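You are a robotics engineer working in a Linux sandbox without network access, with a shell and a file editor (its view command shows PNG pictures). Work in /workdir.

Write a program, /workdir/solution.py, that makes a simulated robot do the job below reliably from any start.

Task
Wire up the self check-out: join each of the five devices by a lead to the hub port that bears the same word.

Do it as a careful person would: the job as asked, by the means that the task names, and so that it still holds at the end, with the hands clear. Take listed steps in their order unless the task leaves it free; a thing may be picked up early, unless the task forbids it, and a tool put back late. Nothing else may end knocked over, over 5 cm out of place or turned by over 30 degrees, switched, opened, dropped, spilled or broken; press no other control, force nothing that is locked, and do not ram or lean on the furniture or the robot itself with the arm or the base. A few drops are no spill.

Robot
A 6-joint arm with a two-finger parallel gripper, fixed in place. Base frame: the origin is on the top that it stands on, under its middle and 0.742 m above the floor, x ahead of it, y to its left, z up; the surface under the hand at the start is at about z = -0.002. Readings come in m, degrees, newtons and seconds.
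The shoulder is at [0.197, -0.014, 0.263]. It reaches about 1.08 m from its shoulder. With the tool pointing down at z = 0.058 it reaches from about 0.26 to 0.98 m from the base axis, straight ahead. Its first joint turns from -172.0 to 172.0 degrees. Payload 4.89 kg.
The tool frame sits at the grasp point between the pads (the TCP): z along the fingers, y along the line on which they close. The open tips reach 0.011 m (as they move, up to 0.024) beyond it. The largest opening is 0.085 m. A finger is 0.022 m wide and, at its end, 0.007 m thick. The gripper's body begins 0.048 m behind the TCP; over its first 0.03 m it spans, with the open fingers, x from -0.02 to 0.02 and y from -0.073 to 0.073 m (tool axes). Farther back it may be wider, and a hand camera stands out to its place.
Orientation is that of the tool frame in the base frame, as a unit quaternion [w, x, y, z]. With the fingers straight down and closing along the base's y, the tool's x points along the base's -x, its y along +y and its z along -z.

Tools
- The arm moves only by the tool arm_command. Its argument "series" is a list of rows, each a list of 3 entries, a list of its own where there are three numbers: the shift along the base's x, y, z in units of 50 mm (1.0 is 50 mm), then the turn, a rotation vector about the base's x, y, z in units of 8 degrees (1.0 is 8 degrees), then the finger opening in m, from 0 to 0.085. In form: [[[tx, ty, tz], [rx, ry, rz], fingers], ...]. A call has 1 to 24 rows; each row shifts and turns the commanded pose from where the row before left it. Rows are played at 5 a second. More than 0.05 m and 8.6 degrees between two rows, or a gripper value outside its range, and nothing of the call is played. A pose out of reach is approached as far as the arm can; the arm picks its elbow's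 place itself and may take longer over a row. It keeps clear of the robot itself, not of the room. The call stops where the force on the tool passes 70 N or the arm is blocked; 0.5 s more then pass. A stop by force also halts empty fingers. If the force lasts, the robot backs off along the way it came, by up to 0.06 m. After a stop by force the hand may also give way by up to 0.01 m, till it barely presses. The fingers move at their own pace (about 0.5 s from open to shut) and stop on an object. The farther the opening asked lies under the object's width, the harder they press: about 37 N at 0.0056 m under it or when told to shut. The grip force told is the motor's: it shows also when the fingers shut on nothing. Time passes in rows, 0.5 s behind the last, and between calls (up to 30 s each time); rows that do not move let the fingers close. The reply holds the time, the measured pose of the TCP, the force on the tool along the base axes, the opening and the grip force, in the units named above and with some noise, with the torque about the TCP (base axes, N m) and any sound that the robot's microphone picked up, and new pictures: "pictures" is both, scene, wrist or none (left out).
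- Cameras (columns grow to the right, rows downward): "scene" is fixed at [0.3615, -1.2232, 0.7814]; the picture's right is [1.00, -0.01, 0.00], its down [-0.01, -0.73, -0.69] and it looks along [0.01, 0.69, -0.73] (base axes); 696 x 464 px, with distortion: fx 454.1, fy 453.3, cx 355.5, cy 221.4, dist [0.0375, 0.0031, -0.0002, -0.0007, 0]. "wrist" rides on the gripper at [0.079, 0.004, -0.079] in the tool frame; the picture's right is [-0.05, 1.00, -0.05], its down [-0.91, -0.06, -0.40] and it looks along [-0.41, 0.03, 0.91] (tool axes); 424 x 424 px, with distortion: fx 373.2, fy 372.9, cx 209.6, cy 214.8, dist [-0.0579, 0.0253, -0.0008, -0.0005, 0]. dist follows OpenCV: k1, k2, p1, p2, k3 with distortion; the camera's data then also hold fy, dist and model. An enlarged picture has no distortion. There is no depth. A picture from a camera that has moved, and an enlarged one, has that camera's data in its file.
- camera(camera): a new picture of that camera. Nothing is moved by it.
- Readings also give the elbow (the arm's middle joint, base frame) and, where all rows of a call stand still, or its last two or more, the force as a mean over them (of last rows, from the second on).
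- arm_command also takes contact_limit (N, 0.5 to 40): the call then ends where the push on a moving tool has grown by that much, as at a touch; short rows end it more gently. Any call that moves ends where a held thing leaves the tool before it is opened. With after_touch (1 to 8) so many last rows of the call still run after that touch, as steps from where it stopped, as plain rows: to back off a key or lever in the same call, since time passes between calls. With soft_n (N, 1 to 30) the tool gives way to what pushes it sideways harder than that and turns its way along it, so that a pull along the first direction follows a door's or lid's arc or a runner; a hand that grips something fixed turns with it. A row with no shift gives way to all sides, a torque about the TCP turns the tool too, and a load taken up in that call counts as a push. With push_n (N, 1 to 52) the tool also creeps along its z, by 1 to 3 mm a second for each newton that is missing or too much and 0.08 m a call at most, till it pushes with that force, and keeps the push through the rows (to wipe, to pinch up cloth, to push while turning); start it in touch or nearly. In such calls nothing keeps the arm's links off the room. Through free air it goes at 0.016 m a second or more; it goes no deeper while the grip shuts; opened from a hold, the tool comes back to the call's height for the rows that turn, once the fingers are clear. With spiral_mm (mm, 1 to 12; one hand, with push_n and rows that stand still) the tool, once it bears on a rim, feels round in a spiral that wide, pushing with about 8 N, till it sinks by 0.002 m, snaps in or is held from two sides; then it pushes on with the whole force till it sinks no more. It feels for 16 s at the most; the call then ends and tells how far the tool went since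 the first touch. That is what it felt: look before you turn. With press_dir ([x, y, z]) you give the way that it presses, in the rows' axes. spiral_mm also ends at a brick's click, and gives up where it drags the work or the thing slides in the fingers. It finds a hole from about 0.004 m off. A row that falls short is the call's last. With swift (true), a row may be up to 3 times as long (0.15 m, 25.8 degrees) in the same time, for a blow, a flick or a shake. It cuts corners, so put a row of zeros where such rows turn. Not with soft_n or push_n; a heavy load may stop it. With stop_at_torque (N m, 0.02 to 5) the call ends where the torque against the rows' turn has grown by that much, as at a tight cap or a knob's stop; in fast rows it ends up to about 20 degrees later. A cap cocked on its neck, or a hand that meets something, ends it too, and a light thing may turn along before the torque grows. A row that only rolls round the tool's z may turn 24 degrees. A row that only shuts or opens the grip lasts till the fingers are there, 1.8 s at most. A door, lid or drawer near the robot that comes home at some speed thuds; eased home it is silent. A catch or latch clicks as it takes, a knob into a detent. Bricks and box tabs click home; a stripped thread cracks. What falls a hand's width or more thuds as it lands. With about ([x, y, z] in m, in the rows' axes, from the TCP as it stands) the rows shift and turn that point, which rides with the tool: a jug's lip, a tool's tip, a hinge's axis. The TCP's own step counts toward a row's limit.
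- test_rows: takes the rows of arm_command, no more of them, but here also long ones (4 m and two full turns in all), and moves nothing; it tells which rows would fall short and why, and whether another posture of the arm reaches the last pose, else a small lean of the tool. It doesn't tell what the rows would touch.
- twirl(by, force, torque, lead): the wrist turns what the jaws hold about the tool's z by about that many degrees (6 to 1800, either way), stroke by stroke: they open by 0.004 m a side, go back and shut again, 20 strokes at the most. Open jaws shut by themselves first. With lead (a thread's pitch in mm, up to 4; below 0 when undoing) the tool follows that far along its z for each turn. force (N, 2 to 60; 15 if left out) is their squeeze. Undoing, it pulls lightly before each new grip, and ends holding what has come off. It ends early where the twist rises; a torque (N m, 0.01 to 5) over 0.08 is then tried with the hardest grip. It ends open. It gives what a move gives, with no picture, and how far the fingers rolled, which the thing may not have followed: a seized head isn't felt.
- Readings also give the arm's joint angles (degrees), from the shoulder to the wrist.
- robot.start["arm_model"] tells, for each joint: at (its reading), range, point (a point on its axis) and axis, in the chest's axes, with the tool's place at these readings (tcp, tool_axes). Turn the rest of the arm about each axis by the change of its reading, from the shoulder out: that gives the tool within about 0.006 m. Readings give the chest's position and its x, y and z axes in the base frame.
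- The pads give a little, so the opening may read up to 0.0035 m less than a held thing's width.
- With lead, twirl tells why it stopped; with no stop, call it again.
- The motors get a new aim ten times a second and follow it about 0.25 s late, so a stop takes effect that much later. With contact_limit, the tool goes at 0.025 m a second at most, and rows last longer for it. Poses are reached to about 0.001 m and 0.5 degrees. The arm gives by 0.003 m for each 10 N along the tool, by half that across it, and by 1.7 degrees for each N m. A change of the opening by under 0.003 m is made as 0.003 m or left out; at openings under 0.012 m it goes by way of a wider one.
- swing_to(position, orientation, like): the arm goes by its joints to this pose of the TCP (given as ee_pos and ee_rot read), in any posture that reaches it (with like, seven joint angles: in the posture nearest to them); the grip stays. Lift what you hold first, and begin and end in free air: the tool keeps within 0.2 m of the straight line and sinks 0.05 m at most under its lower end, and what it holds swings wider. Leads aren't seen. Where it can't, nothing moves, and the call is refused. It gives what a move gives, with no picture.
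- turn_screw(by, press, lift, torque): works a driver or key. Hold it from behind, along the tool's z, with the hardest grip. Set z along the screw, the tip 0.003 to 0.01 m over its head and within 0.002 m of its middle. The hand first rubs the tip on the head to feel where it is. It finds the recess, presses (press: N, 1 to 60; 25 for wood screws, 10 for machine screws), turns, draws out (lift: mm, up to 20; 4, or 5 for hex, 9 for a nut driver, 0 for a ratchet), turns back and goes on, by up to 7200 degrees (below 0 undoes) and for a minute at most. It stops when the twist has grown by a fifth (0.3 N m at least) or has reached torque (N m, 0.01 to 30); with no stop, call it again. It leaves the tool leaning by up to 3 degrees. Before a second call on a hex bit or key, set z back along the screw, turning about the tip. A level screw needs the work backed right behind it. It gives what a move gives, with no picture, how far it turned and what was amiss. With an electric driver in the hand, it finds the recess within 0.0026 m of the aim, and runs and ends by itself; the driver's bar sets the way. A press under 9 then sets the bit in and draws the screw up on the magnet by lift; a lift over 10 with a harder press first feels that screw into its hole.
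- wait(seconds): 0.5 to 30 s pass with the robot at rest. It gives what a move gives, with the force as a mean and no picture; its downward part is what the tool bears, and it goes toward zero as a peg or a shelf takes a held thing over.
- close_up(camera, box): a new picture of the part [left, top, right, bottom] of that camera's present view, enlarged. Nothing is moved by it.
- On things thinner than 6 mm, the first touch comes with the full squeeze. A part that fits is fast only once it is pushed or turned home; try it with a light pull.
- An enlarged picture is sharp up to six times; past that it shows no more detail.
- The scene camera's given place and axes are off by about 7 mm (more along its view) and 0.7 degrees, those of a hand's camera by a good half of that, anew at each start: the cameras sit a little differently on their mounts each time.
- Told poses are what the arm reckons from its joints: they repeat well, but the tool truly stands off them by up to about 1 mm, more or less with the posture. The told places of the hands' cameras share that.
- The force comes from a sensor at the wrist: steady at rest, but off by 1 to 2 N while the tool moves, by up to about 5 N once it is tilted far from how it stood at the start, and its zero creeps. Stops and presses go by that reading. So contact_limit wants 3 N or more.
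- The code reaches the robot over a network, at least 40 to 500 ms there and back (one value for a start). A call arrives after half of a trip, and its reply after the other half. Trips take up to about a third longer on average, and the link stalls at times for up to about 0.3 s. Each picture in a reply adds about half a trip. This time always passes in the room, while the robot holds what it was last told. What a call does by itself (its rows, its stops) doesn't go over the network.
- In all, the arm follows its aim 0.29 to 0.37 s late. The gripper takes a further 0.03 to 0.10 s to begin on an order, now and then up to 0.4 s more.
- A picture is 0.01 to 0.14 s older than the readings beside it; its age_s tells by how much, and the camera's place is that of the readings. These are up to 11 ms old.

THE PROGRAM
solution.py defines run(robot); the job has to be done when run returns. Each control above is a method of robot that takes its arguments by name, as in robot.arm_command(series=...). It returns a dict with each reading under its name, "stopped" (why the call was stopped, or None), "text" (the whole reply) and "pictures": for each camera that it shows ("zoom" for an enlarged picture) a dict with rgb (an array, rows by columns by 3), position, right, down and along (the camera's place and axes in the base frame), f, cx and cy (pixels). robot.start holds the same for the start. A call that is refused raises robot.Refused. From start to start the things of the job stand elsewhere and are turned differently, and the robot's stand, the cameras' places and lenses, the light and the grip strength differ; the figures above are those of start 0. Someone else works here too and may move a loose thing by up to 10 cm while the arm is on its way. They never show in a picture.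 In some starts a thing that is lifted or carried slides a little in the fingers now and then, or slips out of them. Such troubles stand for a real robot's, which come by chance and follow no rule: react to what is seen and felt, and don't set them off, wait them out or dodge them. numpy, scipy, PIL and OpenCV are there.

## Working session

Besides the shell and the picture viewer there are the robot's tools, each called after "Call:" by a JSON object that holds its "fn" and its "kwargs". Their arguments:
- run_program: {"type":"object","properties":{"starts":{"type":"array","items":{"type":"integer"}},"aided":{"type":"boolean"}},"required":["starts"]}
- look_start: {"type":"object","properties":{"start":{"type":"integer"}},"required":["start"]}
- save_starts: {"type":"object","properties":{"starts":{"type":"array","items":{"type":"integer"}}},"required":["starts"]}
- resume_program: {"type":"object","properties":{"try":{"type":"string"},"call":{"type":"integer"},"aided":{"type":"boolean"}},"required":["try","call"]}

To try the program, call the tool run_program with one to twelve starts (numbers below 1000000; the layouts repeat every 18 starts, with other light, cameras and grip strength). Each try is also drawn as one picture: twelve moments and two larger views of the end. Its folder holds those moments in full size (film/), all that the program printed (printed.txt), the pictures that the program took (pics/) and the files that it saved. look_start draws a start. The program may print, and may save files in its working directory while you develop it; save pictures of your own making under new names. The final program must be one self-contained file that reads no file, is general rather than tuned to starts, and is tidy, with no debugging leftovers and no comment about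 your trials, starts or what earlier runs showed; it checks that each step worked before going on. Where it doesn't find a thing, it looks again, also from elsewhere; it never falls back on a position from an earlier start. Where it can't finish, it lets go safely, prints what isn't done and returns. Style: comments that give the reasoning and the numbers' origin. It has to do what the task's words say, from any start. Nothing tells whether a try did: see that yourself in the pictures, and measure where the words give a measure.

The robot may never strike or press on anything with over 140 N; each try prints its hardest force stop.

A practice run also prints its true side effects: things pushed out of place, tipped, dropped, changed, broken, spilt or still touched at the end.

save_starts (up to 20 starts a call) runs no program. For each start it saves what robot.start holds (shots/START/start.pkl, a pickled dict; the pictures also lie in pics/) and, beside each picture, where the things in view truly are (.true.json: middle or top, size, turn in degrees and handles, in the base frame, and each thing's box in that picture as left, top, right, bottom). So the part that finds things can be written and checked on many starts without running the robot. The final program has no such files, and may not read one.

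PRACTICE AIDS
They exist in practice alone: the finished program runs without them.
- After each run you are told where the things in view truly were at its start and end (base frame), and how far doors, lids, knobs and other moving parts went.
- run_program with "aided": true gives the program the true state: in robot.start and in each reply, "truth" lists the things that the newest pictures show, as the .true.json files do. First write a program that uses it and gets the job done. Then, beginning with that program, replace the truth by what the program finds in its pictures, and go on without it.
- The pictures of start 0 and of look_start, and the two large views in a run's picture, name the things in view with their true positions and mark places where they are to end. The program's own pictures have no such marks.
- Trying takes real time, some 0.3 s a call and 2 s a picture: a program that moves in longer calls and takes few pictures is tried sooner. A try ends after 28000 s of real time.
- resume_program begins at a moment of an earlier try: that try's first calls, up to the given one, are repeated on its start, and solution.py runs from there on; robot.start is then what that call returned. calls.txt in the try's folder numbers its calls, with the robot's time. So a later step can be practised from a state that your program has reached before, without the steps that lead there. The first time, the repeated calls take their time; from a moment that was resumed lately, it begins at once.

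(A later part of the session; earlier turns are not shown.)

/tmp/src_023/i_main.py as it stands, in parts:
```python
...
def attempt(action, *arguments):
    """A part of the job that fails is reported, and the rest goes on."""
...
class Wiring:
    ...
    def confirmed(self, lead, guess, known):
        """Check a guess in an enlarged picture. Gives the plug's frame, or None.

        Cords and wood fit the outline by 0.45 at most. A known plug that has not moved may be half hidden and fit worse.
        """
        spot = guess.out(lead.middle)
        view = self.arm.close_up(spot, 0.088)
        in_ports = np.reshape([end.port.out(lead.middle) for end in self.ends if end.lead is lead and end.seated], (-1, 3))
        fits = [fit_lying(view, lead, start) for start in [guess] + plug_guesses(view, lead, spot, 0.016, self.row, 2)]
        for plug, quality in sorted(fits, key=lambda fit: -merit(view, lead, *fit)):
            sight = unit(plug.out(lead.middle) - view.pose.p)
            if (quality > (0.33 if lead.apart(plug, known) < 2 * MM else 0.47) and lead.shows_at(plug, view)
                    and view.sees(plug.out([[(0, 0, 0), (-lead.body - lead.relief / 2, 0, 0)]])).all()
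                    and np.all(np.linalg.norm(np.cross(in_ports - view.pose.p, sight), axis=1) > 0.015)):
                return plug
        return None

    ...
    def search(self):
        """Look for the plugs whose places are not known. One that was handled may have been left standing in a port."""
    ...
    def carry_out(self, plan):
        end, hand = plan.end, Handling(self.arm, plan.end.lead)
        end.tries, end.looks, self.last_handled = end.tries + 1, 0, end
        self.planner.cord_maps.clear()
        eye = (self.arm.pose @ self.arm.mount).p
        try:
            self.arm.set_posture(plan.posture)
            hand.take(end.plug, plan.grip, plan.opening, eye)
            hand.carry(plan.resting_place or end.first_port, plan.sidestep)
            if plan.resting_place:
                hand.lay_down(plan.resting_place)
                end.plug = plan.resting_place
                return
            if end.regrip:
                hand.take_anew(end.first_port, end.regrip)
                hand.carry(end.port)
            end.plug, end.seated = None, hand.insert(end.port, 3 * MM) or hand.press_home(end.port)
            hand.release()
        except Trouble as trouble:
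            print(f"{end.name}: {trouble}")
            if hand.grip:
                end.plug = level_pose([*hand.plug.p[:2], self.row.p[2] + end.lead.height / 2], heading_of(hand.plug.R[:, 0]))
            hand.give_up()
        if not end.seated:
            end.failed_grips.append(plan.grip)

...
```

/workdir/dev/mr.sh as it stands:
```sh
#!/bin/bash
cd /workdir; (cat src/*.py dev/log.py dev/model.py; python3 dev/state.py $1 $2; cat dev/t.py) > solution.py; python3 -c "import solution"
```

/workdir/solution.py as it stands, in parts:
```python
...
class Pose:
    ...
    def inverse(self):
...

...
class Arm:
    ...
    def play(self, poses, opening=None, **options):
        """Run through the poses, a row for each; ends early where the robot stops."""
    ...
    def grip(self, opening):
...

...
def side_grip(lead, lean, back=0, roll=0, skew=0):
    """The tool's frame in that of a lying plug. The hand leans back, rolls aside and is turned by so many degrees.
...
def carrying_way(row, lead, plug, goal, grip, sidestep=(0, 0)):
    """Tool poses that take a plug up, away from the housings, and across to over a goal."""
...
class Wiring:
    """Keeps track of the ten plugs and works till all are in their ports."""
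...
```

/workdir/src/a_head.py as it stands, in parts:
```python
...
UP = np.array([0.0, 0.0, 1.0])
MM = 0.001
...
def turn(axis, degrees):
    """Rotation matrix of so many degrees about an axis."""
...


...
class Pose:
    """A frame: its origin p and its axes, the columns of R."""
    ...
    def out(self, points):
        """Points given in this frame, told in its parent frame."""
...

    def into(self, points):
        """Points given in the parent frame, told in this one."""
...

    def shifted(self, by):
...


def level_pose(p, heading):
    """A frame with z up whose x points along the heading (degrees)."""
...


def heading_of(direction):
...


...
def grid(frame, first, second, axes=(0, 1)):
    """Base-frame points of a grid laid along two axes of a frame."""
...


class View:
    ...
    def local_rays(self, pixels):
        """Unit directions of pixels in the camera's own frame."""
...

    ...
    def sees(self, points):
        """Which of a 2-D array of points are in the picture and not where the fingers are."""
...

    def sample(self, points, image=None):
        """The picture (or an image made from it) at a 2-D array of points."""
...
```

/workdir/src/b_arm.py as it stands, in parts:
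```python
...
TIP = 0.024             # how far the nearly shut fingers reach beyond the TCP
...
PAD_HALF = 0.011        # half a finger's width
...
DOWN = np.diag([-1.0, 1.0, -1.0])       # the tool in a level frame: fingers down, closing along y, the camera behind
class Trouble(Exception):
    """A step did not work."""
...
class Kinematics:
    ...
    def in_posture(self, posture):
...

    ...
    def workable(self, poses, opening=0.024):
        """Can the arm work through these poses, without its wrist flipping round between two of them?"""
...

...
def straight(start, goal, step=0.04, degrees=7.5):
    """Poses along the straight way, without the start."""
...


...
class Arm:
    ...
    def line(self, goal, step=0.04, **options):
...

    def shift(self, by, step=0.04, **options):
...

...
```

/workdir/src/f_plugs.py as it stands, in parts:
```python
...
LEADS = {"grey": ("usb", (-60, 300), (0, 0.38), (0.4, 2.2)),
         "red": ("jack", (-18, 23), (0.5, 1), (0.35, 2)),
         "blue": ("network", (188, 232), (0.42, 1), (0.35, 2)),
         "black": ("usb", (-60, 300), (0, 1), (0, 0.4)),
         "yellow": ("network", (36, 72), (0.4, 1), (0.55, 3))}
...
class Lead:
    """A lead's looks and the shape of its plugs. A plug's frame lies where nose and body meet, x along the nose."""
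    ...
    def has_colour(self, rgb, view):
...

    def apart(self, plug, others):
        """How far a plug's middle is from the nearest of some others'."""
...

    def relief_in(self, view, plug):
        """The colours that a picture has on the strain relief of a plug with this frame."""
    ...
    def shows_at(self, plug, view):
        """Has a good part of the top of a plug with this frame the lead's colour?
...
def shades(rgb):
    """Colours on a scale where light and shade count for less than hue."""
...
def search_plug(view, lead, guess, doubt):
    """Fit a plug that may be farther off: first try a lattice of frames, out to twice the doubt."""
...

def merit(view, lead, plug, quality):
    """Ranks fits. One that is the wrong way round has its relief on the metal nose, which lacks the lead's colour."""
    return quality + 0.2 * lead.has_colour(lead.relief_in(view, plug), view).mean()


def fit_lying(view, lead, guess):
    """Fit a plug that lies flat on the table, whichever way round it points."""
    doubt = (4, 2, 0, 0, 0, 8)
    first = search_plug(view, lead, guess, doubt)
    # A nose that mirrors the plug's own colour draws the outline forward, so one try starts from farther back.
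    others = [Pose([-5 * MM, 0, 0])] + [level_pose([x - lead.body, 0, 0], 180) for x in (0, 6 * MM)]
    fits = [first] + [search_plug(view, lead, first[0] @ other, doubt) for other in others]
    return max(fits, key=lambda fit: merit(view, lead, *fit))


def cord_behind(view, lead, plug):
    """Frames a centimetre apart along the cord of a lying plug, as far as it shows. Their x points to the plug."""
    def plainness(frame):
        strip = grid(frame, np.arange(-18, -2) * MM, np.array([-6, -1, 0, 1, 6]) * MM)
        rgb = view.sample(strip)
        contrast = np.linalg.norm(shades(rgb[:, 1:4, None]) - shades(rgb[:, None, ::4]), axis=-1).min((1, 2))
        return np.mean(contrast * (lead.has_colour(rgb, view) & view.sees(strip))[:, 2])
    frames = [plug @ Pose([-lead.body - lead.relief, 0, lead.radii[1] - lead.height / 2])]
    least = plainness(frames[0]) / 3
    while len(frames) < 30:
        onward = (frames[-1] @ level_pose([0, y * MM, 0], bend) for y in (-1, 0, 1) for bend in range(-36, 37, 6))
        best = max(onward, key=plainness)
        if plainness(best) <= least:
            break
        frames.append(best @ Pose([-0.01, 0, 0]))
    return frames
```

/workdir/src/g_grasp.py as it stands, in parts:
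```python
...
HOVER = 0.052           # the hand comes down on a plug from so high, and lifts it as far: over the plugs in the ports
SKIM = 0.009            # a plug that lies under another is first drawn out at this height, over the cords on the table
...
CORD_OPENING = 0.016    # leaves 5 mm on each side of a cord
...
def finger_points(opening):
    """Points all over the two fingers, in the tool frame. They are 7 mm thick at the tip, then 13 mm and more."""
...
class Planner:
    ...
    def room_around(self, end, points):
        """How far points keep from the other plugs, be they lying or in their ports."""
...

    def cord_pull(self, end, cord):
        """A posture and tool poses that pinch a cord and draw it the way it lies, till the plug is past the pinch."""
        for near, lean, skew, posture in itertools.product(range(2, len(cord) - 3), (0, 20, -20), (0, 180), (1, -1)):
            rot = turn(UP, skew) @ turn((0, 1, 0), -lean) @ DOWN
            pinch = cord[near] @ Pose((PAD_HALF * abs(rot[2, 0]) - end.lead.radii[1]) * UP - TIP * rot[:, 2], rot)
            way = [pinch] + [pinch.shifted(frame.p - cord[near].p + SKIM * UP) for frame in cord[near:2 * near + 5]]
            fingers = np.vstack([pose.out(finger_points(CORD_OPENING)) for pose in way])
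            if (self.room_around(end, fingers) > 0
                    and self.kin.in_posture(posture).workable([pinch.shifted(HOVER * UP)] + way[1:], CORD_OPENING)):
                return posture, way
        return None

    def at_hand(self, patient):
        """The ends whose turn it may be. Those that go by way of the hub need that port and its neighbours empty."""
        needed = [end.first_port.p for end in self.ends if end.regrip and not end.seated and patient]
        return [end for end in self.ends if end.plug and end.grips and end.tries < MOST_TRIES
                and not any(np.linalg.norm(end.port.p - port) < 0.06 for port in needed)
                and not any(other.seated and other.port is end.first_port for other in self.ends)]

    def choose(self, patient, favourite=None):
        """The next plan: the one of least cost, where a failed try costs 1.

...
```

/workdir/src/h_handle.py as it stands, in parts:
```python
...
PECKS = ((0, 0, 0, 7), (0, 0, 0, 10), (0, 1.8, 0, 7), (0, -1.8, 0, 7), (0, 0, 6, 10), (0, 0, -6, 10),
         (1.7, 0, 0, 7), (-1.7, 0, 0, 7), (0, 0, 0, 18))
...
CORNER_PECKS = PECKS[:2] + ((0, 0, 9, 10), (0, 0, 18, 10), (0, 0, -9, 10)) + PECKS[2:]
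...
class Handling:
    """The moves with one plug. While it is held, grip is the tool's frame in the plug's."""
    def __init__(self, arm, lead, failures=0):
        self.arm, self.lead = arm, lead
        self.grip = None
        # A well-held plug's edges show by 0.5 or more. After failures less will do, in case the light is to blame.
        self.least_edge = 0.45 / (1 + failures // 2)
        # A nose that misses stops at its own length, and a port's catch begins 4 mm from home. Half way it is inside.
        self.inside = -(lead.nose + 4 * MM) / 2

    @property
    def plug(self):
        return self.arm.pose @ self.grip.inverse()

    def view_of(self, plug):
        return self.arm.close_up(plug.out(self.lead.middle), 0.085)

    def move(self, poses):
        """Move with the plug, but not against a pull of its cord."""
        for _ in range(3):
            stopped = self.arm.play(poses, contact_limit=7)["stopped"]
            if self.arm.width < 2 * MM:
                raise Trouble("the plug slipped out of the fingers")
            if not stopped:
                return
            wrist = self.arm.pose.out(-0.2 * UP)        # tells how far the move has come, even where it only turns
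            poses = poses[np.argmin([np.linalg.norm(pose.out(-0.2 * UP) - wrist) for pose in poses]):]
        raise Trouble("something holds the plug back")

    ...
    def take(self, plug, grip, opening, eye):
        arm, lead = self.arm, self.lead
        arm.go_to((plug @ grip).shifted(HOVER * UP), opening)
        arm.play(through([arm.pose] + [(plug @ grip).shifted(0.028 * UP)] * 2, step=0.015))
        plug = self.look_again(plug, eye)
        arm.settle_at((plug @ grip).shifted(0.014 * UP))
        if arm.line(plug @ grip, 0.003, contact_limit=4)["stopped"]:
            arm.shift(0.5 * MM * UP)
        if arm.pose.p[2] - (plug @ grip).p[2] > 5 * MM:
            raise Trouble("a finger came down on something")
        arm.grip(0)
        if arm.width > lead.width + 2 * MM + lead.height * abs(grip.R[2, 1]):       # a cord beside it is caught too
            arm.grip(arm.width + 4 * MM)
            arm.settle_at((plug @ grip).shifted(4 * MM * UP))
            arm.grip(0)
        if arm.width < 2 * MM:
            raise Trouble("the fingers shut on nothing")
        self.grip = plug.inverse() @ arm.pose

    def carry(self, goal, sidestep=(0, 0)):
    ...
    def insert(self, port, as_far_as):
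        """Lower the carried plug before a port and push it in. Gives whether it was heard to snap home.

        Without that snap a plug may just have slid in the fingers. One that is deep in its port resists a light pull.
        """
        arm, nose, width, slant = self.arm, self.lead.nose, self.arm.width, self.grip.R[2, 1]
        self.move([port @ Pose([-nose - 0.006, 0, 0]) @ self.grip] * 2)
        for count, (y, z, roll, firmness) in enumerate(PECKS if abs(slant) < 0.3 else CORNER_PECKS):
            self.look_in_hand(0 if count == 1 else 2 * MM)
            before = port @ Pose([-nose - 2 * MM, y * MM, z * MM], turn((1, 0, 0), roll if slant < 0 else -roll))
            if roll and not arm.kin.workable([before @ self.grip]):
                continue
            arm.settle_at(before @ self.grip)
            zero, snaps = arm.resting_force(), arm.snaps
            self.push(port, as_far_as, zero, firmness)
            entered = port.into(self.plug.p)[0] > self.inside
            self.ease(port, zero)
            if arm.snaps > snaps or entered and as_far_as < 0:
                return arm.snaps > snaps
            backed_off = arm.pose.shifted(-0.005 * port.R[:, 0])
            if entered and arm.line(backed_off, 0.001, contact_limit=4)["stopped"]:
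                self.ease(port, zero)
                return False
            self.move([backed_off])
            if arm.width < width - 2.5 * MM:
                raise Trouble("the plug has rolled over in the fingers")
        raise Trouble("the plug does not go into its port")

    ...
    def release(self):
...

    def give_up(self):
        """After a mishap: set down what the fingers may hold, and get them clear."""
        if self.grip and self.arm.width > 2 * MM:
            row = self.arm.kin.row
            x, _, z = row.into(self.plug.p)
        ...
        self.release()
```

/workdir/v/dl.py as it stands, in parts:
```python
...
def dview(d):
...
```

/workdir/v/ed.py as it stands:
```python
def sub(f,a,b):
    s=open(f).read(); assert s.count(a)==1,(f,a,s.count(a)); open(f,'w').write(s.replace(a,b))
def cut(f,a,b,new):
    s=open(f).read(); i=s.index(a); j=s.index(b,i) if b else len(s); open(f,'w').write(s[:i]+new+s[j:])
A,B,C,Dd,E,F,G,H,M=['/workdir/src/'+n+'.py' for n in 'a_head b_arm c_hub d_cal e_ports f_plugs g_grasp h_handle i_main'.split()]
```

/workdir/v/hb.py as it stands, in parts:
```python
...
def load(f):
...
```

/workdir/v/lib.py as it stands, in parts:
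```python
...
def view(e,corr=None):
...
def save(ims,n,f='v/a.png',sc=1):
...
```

View /workdir/v/a.png

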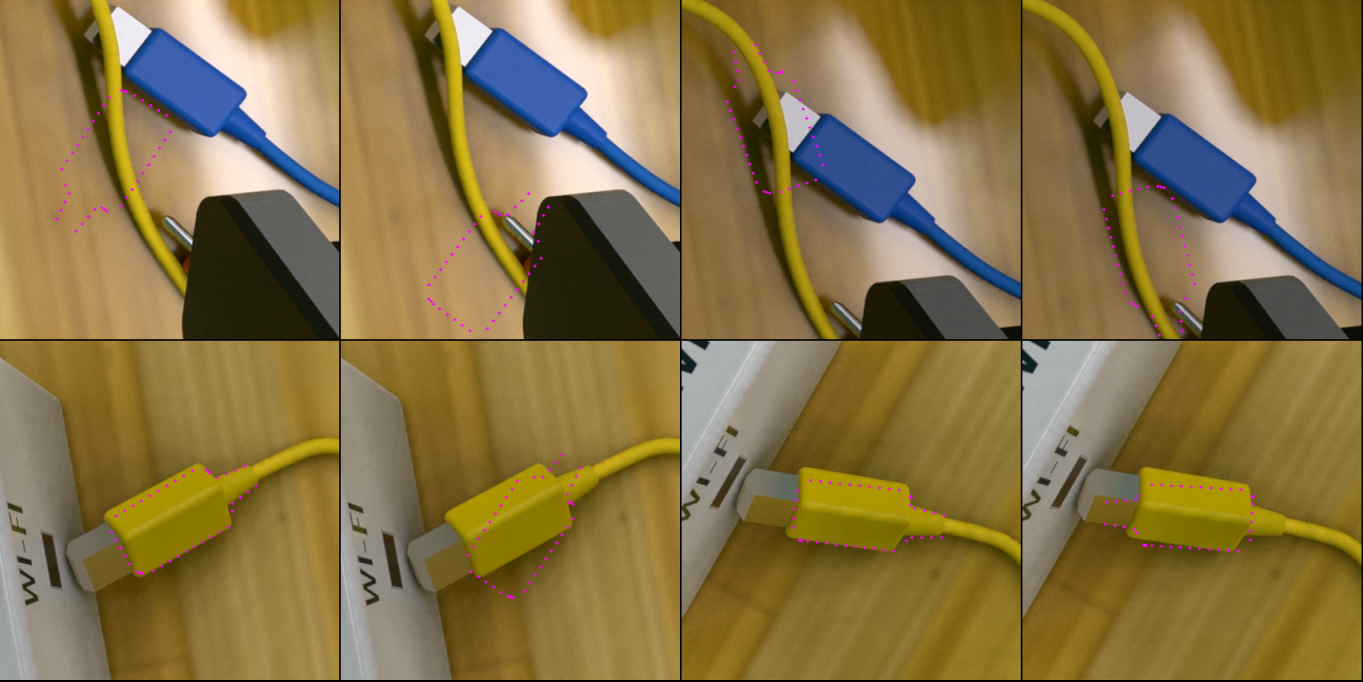

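```bash
cd /workdir && export OMP_NUM_THREADS=1; time python3 v/mk.py 2>&1 | tail -1; cat > v/ev4.py <<'EOF'
exec(open('/workdir/v/dl.py').read())
def cordc(view,lead,plug,a,b,side=6):
    frame=plug@Pose([-lead.body-lead.relief,0,0])
    strip=grid(frame,np.arange(a,b)*MM,np.array([-side,-1,0,1,side])*MM); rgb=view.sample(strip)
    contrast=np.linalg.norm(shades(rgb[:,1:4,None])-shades(rgb[:,None,::4]),axis=-1).min((1,2))
    return np.mean(contrast*(lead.has_colour(rgb,view)&view.sees(strip))[:,2])
R=[]
for i,d in list(enumerate(D))[int(sys.argv[1])::2]:
    if d['kind']=='camera': continue
    v=dview(d); row=Pose(*d['row'])
    r=v.local_rays([[212,212]])[0]@v.pose.R.T; spot=v.pose.p+r*(row.p[2]+0.006-v.pose.p[2])/r[2]
    for k,name in enumerate(LEADS):
        lead=Lead(name,d['sc'])
        for t in d['T']:
            if t['name']!=name+' plug' or t['centre'][2]-row.p[2]>0.025: continue
            p=level_pose([*t['centre'][:2],row.p[2]+lead.height/2],t['yaw']+90)@Pose([(lead.body+lead.relief-lead.nose)/2,0,0])
            if np.linalg.norm(p.out(lead.middle)-spot)>0.02: continue
            doubt=(4,2,0,0,0,8); f=search_plug(v,lead,p,doubt)
            fs=[f]+[search_plug(v,lead,f[0]@level_pose([x-lead.body,0,0],180),doubt) for x in (0,6*MM)]
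            R.append([k,i]+[x for g,q in fs for x in (q,lead.has_colour(lead.relief_in(v,g),v).mean(),cordc(v,lead,g,-18,-2),cordc(v,lead,g,-14,-6))])
np.save('/tmp/C_'+sys.argv[1],R)
EOF
time (python3 v/ev4.py 0 & python3 v/ev4.py 1; wait)
cat > /tmp/a.py <<'EOF'
import numpy as np
np.set_printoptions(suppress=True,precision=2,linewidth=200)
R=np.vstack([np.load('/tmp/C_%d.npy'%k) for k in (0,1)]); X=R[:,2:].reshape(-1,3,4); print(len(R))
for k in range(5):
    s=R[:,0]==k; print(k,s.sum(),'right',np.percentile(X[s,0,2],(0,1,5,50)),np.percentile(X[s,0,3],(0,1,5,50)),'wrong',np.percentile(X[s,1:,2],(50,95,99,100)),np.percentile(X[s,1:,3],(50,95,99,100)))
for nm,m in dict(old=X[...,0]+.2*X[...,1],a=X[...,0]+.2*X[...,1]+np.minimum(X[...,2],.2),b=X[...,0]+.2*X[...,1]+np.minimum(X[...,3],.2),c=X[...,0]+.2*X[...,1]+np.minimum(X[...,2],.4)/2).items():
    d=m[:,0]-m[:,1:].max(1); print(nm,np.sort(d)[:14])
EOF
python3 /tmp/a.py
```

```text
3275 1608
1302
0 216 right [0.   0.   0.29 0.57] [0.   0.   0.31 0.59] wrong [0.   0.   0.03 0.2 ] [0.   0.   0.04 0.41]
1 265 right [0.   0.07 0.15 0.65] [0.   0.   0.04 0.67] wrong [0.   0.   0.   0.03] [0. 0. 0. 0.]
2 279 right [0.   0.   0.08 1.08] [0.   0.   0.   1.13] wrong [0.   0.   0.04 0.68] [0.   0.   0.03 0.55]
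3 243 right [0.   0.   0.23 0.64] [0.   0.   0.09 0.65] wrong [0.   0.   0.05 0.15] [0.   0.   0.05 0.16]
4 299 right [0.   0.   0.12 0.29] [0.   0.   0.08 0.25] wrong [0.03 0.08 0.12 0.17] [0.02 0.08 0.12 0.22]
old [-0.22 -0.22 -0.18 -0.08 -0.    0.04  0.05  0.06  0.08  0.08  0.12  0.12  0.12  0.13]
a [-0.42 -0.22 -0.19  0.04  0.05  0.09  0.09  0.09  0.12  0.13  0.15  0.16  0.17  0.17]
b [-0.42 -0.22 -0.18 -0.01  0.    0.03  0.07  0.11  0.12  0.12  0.13  0.14  0.16  0.16]
c [-0.42 -0.22 -0.18 -0.01  0.05  0.1   0.12  0.13  0.13  0.13  0.14  0.15  0.15  0.16]
real	1m21.116s
user	1m4.449s
sys	0m3.936s

real	1m41.662s
user	3m10.848s
sys	0m2.198s
```

```bash
cd /workdir && python3 - <<'EOF'
import glob,re
n=0
for f in sorted(glob.glob('runs/0*/printed.txt')):
    L=open(f).read().split('\n')
    for i,l in enumerate(L):
        m=re.search(r'took .* w ([\d.]+)/([\d.]+)',l)
        if m:
            n+=1; a,b=map(float,m.groups())
            if a<b-2: print(f[5:18],L[i-1][:90],'|',a,b,'|',L[i+1][:70])
print(n)
EOF
grep -h "the .* lead at" runs/02[0-8]*/printed.txt | sed 's/.*: //' | sort | uniq -c; python3 - <<'EOF'
import pickle
L=pickle.load(open('/workdir/runs/028_start111/log.pkl','rb'))
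for e in L:
    if e['call'] in (204,208,232,249) and 'truth' in e.get('out',{}): print(e['call'],[t for t in e['out']['truth'] if t['name']=='yellow plug'])
EOF
```

```text
021_start26/p == [546] 4 yellow (-5, 26, 0, 0) o3 post 1 ss (-0.03, 0.012) at [-12. -82.  -7.] -> [-40.  | 7.2 14.9 | == [561] 4 yellow (25, 0) o3 post 1  at [-40.  -1.  20.] 
023_start44/p == [704] 4 yellow (0, 26, 0, 0) o3 post 1  at [-13. -76.  -7.] -> [-40. -16.   0.] | 6.5 14.9 | == [719] 4 yellow (25, 0) o3 post 1  at [-36. -14.   6.] 
023_start46/p == [485] 3 black (20, 26, 0, 0) o3 post 1  at [-9. 45. 52.] -> [-40.  85.  25.] | 2.9 16.9 | == [500] 3 black (25, 0) o3 post 1  at [-44.  89.  39.] 
023_start47/p == [476] 3 black (0, 26, 0, 0) o3 post 1  at [-86.  26.   4.] -> [-40.   6.  25.] | 7.6 17.5 | == [490] 3 black (25, 0) o3 post 1  at [-38.  -0.   7.] 
023_start51/p == [522] 3 black (40, 26, 0, 0) o3 post 1  at [-46. -19. -26.] -> [-70.  21. -25.] | 2.9 17.7 | == [539] 4 yellow (25, 0) o3 post 1  at [-69.  17. -13.] 
028_start111/ == [205] 9 yellow (0, -6, -15, 180) o6 post 1  at [ -38.  -16. -150.] -> [-100.  104.  -25 | 12.9 15.4 | == [234] 8 blue (0, 0) o4 post 1  at [-168.  -55.  -47.] -> [-100.    
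028_start111/ == [871] 9 yellow (5, 0) o9 post 1 ss (0, 0.03) at [-84. 246. 116.] FIX | 12.9 15.4 | the yellow lead at its device: something holds the plug back
432
     16 a finger came down on something
     10 something holds the plug back
      2 the arm fell short
      1 the black lead at its device.
      2 the fingers shut on nothing
      9 the plug does not go into its port
      1 the plug has rolled over in the fingers
      2 the plug is not where it was
      1 the plug sits askew in the fingers
      1 the plug slipped out of the fingers
      1 the yellow lead at the hub.
204 [{'name': 'yellow plug', 'centre': [0.495, -0.443, -0.002], 'size': [0.015, 0.013, 0.052], 'yaw': 166.0, 'tilt': 90, 'foot_top_z': [-0.008, 0.004]}, {'name': 'yellow plug', 'centre': [0.04, -0.425, 0.006], 'size': [0.015, 0.013, 0.052], 'yaw': 162.0, 'tilt': 110, 'foot_top_z': [-0.012, 0.025]}]
208 [{'name': 'yellow plug', 'centre': [0.495, -0.443, -0.002], 'size': [0.015, 0.013, 0.052], 'yaw': 166.0, 'tilt': 90, 'foot_top_z': [-0.008, 0.004]}, {'name': 'yellow plug', 'centre': [0.04, -0.425, 0.006], 'size': [0.015, 0.013, 0.052], 'yaw': 162.0, 'tilt': 110, 'foot_top_z': [-0.012, 0.025]}]
232 [{'name': 'yellow plug', 'centre': [0.495, -0.443, -0.002], 'size': [0.015, 0.013, 0.052], 'yaw': 166.0, 'tilt': 90, 'foot_top_z': [-0.008, 0.004]}, {'name': 'yellow plug', 'centre': [0.222, -0.474, 0.006], 'size': [0.015, 0.013, 0.052], 'yaw': -123.0, 'tilt': 109, 'foot_top_z': [-0.012, 0.023]}]
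249 [{'name': 'yellow plug', 'centre': [0.495, -0.443, -0.002], 'size': [0.015, 0.013, 0.052], 'yaw': 166.0, 'tilt': 90, 'foot_top_z': [-0.008, 0.004]}, {'name': 'yellow plug', 'centre': [0.222, -0.474, 0.006], 'size': [0.015, 0.013, 0.052], 'yaw': -123.0, 'tilt': 109, 'foot_top_z': [-0.012, 0.023]}]
```

```bash
cd /workdir && cp -r src /tmp/src_028 && python3 - <<'EOF'
exec(open('v/ed.py').read())
cut(F,'def merit(view, lead, plug, quality):','def fit_lying','''def cord_contrast(view, lead, frame):
    """How plainly a cord of the lead's colour runs on behind a frame: mostly over 0.3, and under 0.1 for none."""
    strip = grid(frame, np.arange(-18, -2) * MM, np.array([-6, -1, 0, 1, 6]) * MM)
    rgb = view.sample(strip)
    contrast = np.linalg.norm(shades(rgb[:, 1:4, None]) - shades(rgb[:, None, ::4]), axis=-1).min((1, 2))
    return np.mean(contrast * (lead.has_colour(rgb, view) & view.sees(strip))[:, 2])


def merit(view, lead, plug, quality):
    """Ranks fits. One that is the wrong way round has its relief on the metal nose, and no cord behind that."""
    cord = cord_contrast(view, lead, plug @ Pose([-lead.body - lead.relief, 0, 0]))
    return quality + 0.2 * lead.has_colour(lead.relief_in(view, plug), view).mean() + min(cord / 2, 0.2)


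''')
cut(F,'    def plainness(frame):','        frames.append(best @ Pose([-0.01','''    contrast = functools.partial(cord_contrast, view, lead)
    frames = [plug @ Pose([-lead.body - lead.relief, 0, lead.radii[1] - lead.height / 2])]
    least = contrast(frames[0]) / 3
    while len(frames) < 30:
        onward = (frames[-1] @ level_pose([0, y * MM, 0], bend) for y in (-1, 0, 1) for bend in range(-36, 37, 6))
        best = max(onward, key=contrast)
        if contrast(best) <= least:
            break
''')
sub(M,'''            if (quality > (0.33 if lead.apart(plug, known) < 2 * MM else 0.47) and lead.shows_at(plug, view)
''','''            unmoved = any(np.linalg.norm(other.p - plug.p) < 2.5 * MM for other in known)
            if (quality > (0.33 if unmoved else 0.47) and lead.shows_at(plug, view)
''')
sub(H,'''    def view_of(self, plug):''','''    @property
    def holds(self):
        return self.grip is not None and self.arm.width > 2 * MM

    def view_of(self, plug):''')
sub(H,'''            if self.arm.width < 2 * MM:
                raise Trouble("the plug slipped''','''            if not self.holds:
                raise Trouble("the plug slipped''')
cut(H,'    def give_up(self):',None,'''    def bring_back(self, place, flat_grip):
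        """Carry a plug back to where it lay. If it has rolled flat between the pads, the hand is righted again."""
        if self.arm.width < self.lead.width + 1 * MM:
            self.grip = flat_grip
        self.carry(place)

    def give_up(self):
        """After a mishap: set down what the fingers may hold, and get them clear.

        A plug is let go 45 mm from the housings, or its cord may prop it up against them. One that is held by its
        broad faces is tilted past its diagonal first, so that it falls on one of them.
        """
        arm, lead, row = self.arm, self.lead, self.arm.kin.row
        if self.holds:
            x, _, z = row.into(self.plug.p)
            arm.shift(min(0, -0.045 - x) * row.R[:, 0], 0.005, contact_limit=20)
            if lead.height - 1 * MM < arm.width < lead.width - 2 * MM:
                tilted = (self.plug @ Pose(rot=turn((1, 0, 0), roll)) @ self.grip for roll in (45, -45))
                arm.line(next((pose for pose in tilted if arm.kin.workable([pose])), arm.pose), contact_limit=7)
            arm.shift((lead.height / 2 - z) * UP, 0.005, contact_limit=5)
        self.release()
''')
sub(M,'''            print(f"{end.name}: {trouble}")
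            if hand.grip:
                below = [*hand.plug.p[:2], self.row.p[2] + end.lead.height / 2]
                end.plug = level_pose(below, heading_of(hand.plug.R[:, 0]))
            hand.give_up()
''','''            print(f"{end.name}: {trouble}")
            if end.regrip and hand.holds:       # it is hard to reach before such a port
                attempt(hand.bring_back, end.plug, plan.grip)
            end.plug = hand.give_up() or end.plug
''')
sub(H,'''        """After a mishap: set down what the fingers may hold, and get them clear.
''','''        """After a mishap: set down what the fingers may hold, and get them clear. Gives where a taken plug may lie.
''')
sub(H,'''            arm.shift((lead.height / 2 - z) * UP, 0.005, contact_limit=5)
        self.release()
''','''            arm.shift((lead.height / 2 - z) * UP, 0.005, contact_limit=5)
        plug = self.grip and self.plug
        self.release()
        return plug and level_pose([*plug.p[:2], row.p[2] + lead.height / 2], heading_of(plug.R[:, 0]))
''')
cut(G,'    def cord_pull(self, end, cord):','    def at_hand','''    def cord_pull(self, end, cord):
        """A posture and tool poses that pinch a cord and draw it the way it lies, till the plug is past the pinch.

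        If the arm can, it then draws on away from the housings, till the plug trails 0.06 m from them.
        """
        row = self.kin.row
        for onward, near, lean, skew, posture in itertools.product((True, False), range(2, len(cord) - 3),
                                                                   (0, 20, -20), (0, 180), (1, -1)):
            rot = turn(UP, skew) @ turn((0, 1, 0), -lean) @ DOWN
            pinch = cord[near] @ Pose((PAD_HALF * abs(rot[2, 0]) - end.lead.radii[1]) * UP - TIP * rot[:, 2], rot)
            way = [pinch] + [pinch.shifted(frame.p - cord[near].p + SKIM * UP) for frame in cord[near:2 * near + 5]]
            too_near = row.into(way[-1].p)[0] + np.linalg.norm(cord[near].p - end.plug.p) + 0.06
            if onward and too_near > 0:
                way += straight(way[-1], way[-1].shifted(-too_near * row.R[:, 0]), 0.01)
            fingers = np.vstack([pose.out(finger_points(CORD_OPENING)) for pose in way])
            if (self.room_around(end, fingers) > 0
                    and self.kin.in_posture(posture).workable([pinch.shifted(HOVER * UP)] + way[1:], CORD_OPENING)):
                return posture, way
        return None

''')
EOF
sed -n '/def carry_out/,/def step/p' src/i_main.py; awk 'length>120' src/*.py
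```

```text
    def carry_out(self, plan):
        end = plan.end
        hand = Handling(self.arm, end.lead, len(end.failed_grips))
        end.tries, end.looks, self.last_handled = end.tries + 1, 0, end
        self.planner.cord_maps.clear()
        eye = (self.arm.pose @ self.arm.mount).p
        try:
            self.arm.set_posture(plan.posture)
            hand.take(end.plug, plan.grip, plan.opening, eye)
            hand.carry(plan.resting_place or end.first_port, plan.sidestep)
            if plan.resting_place:
                hand.lay_down(plan.resting_place)
                end.plug = plan.resting_place
                return
            if end.regrip:
                hand.take_anew(end.first_port, end.regrip)
                hand.carry(end.port)
            end.plug, end.seated = None, hand.insert(end.port, 3 * MM) or hand.press_home(end.port)
            hand.release()
        except Trouble as trouble:
            print(f"{end.name}: {trouble}")
            if end.regrip and hand.holds:       # it is hard to reach before such a port
                attempt(hand.bring_back, end.plug, plan.grip)
            end.plug = hand.give_up() or end.plug
        if not end.seated:
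            end.failed_grips.append(plan.grip)

    def step(self, patient):
```

```bash
cd /workdir && python3 - <<'EOF'
exec(open('v/ed.py').read())
sub(M,'''            if end.regrip and hand.holds:       # it is hard to reach before such a port
                attempt(hand.bring_back, end.plug, plan.grip)
''','')
sub(H,'''        self.grip = None
        # A well-held''','''        self.grip = self.first_grip = self.taken_at = None
        # A well-held''')
sub(H,'''        self.grip = plug.inverse() @ arm.pose
''','''        self.grip = self.first_grip = plug.inverse() @ arm.pose
        self.taken_at = plug
''')
sub(H,'''    def view_of(self, plug):''','''    @property
    def by_edges(self):
        return abs(self.grip.R[2, 1]) > 0.3

    def view_of(self, plug):''')
sub(H,'''enumerate(PECKS if abs(slant) < 0.3 else CORNER_PECKS)''','''enumerate(CORNER_PECKS if self.by_edges else PECKS)''')
cut(H,'    def bring_back(self, place, flat_grip):','            if lead.height - 1','''    def bring_back(self):
        """Carry a plug that was held across its edges to where it lay. If it has rolled flat, the hand is righted."""
        if self.arm.width < self.lead.width + 1 * MM:
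            self.grip = self.first_grip
        self.arm.play(carrying_way(self.arm.kin.row, self.lead, self.plug, self.taken_at, self.grip), contact_limit=7)

    def give_up(self):
        """After a mishap: set down what the fingers may hold, and get them clear. Gives where a taken plug may lie.

        It is let go within easy reach, and 45 mm from the housings, or its cord may prop it up against them. One that
        is held by its broad faces is tilted past its diagonal first, so that it falls on one of them.
        """
        arm, lead, row = self.arm, self.lead, self.arm.kin.row
        if self.holds:
            arm.shift(min(0, -0.045 - row.into(self.plug.p)[0]) * row.R[:, 0], 0.005, contact_limit=20)
            if self.by_edges:
                self.bring_back()
''')
sub(H,'''            arm.shift((lead.height / 2 - z) * UP, 0.005, contact_limit=5)''','''            arm.shift((lead.height / 2 - row.into(self.plug.p)[2]) * UP, 0.005, contact_limit=5)''')
EOF
sed -n '/def bring_back/,$p' src/h_handle.py; awk 'length>120' src/*.py
dev/mr.sh 028_start111 158
cat >> solution.py <<'EOF'
# resume with the plug in the corner grip
_fin=Wiring.finish
def fin(w):
    e=[e for e in w.ends if e.regrip][0]; h=Handling(w.arm,e.lead); w.arm.opening=0
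    h.grip=e.regrip; h.first_grip=side_grip(e.lead,10,0); h.taken_at=e.plug
    e.plug=h.give_up(); e.failed_grips.append(h.first_grip); e.tries+=1
    _fin(w)
Wiring.finish=fin
STEPS=5
EOF
```

```text
    def bring_back(self):
        """Carry a plug that was held across its edges to where it lay. If it has rolled flat, the hand is righted."""
        if self.arm.width < self.lead.width + 1 * MM:
            self.grip = self.first_grip
        self.arm.play(carrying_way(self.arm.kin.row, self.lead, self.plug, self.taken_at, self.grip), contact_limit=7)

    def give_up(self):
        """After a mishap: set down what the fingers may hold, and get them clear. Gives where a taken plug may lie.

        It is let go within easy reach, and 45 mm from the housings, or its cord may prop it up against them. One that
        is held by its broad faces is tilted past its diagonal first, so that it falls on one of them.
        """
        arm, lead, row = self.arm, self.lead, self.arm.kin.row
        if self.holds:
            arm.shift(min(0, -0.045 - row.into(self.plug.p)[0]) * row.R[:, 0], 0.005, contact_limit=20)
            if self.by_edges:
                self.bring_back()
            if lead.height - 1 * MM < arm.width < lead.width - 2 * MM:
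                tilted = (self.plug @ Pose(rot=turn((1, 0, 0), roll)) @ self.grip for roll in (45, -45))
                arm.line(next((pose for pose in tilted if arm.kin.workable([pose])), arm.pose), contact_limit=7)
            arm.shift((lead.height / 2 - row.into(self.plug.p)[2]) * UP, 0.005, contact_limit=5)
        plug = self.grip and self.plug
        self.release()
        return plug and level_pose([*plug.p[:2], row.p[2] + lead.height / 2], heading_of(plug.R[:, 0]))state at call 153
```

Call:
{"fn": "resume_program", "kwargs": {"try": "028_start111", "call": 191, "aided": true}}

```text
start 111: the program ran to its end; ended at 846 s after 327 calls; force stops 0; side effects: none; picture: runs/029_start111/film.png
truly, at the start (base frame, m): grey lead middle [0.706, -0.464, -0.006]; grey plug middle [0.629, -0.464, -0.003], turned 121.0 degrees; grey plug middle [0.66, -0.518, -0.003], turned 99.0 degrees; black lead middle [0.715, -0.395, -0.006]; black plug middle [0.549, -0.464, -0.003], turned 150.0 degrees; black plug middle [0.807, -0.545, -0.003], turned 158.0 degrees; yellow lead middle [0.312, -0.27, -0.006]; yellow plug middle [0.495, -0.438, -0.002], turned 160.0 degrees; yellow plug middle [0.097, -0.332, -0.002], turned -172.0 degrees; blue lead middle [0.34, -0.263, -0.004]; blue plug middle [0.452, -0.37, -0.002], turned -172.0 degrees; blue plug middle [0.209, -0.363, -0.002], turned 169.0 degrees; red lead middle [0.316, -0.324, -0.006]; red plug middle [0.364, -0.386, -0.003], turned -179.0 degrees; red plug middle [0.276, -0.382, -0.003], turned -170.0 degrees
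truly, at the end (base frame, m): grey lead middle [0.762, -0.444, -0.006]; grey plug middle [0.679, -0.446, -0.003], turned 120.0 degrees; grey plug middle [0.72, -0.491, -0.003], turned 91.0 degrees; black lead middle [0.72, -0.372, -0.006]; black plug middle [0.549, -0.464, -0.003], turned 150.0 degrees; black plug middle [0.831, -0.491, -0.003], turned 158.0 degrees; yellow lead middle [0.226, -0.347, 0.005]; yellow plug middle [0.505, -0.442, -0.002], turned -151.0 degrees; yellow plug middle [0.045, -0.436, 0.032], turned 167.0 degrees; blue lead middle [0.29, -0.361, 0.004]; blue plug middle [0.47, -0.412, -0.002], turned -135.0 degrees; blue plug middle [0.16, -0.464, 0.032], turned 167.0 degrees; red lead middle [0.296, -0.39, 0.013]; red plug middle [0.378, -0.367, -0.002], turned -113.0 degrees; red plug middle [0.261, -0.487, 0.032], turned 168.0 degrees
















































































































































































































































































































































































































































































































































































































































































































































































































































































































































































































































































































































































































































































































































































































































































































































































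

















































































































































































































































































































































































































































































































































































































































































































































































































































































































































































































.
```

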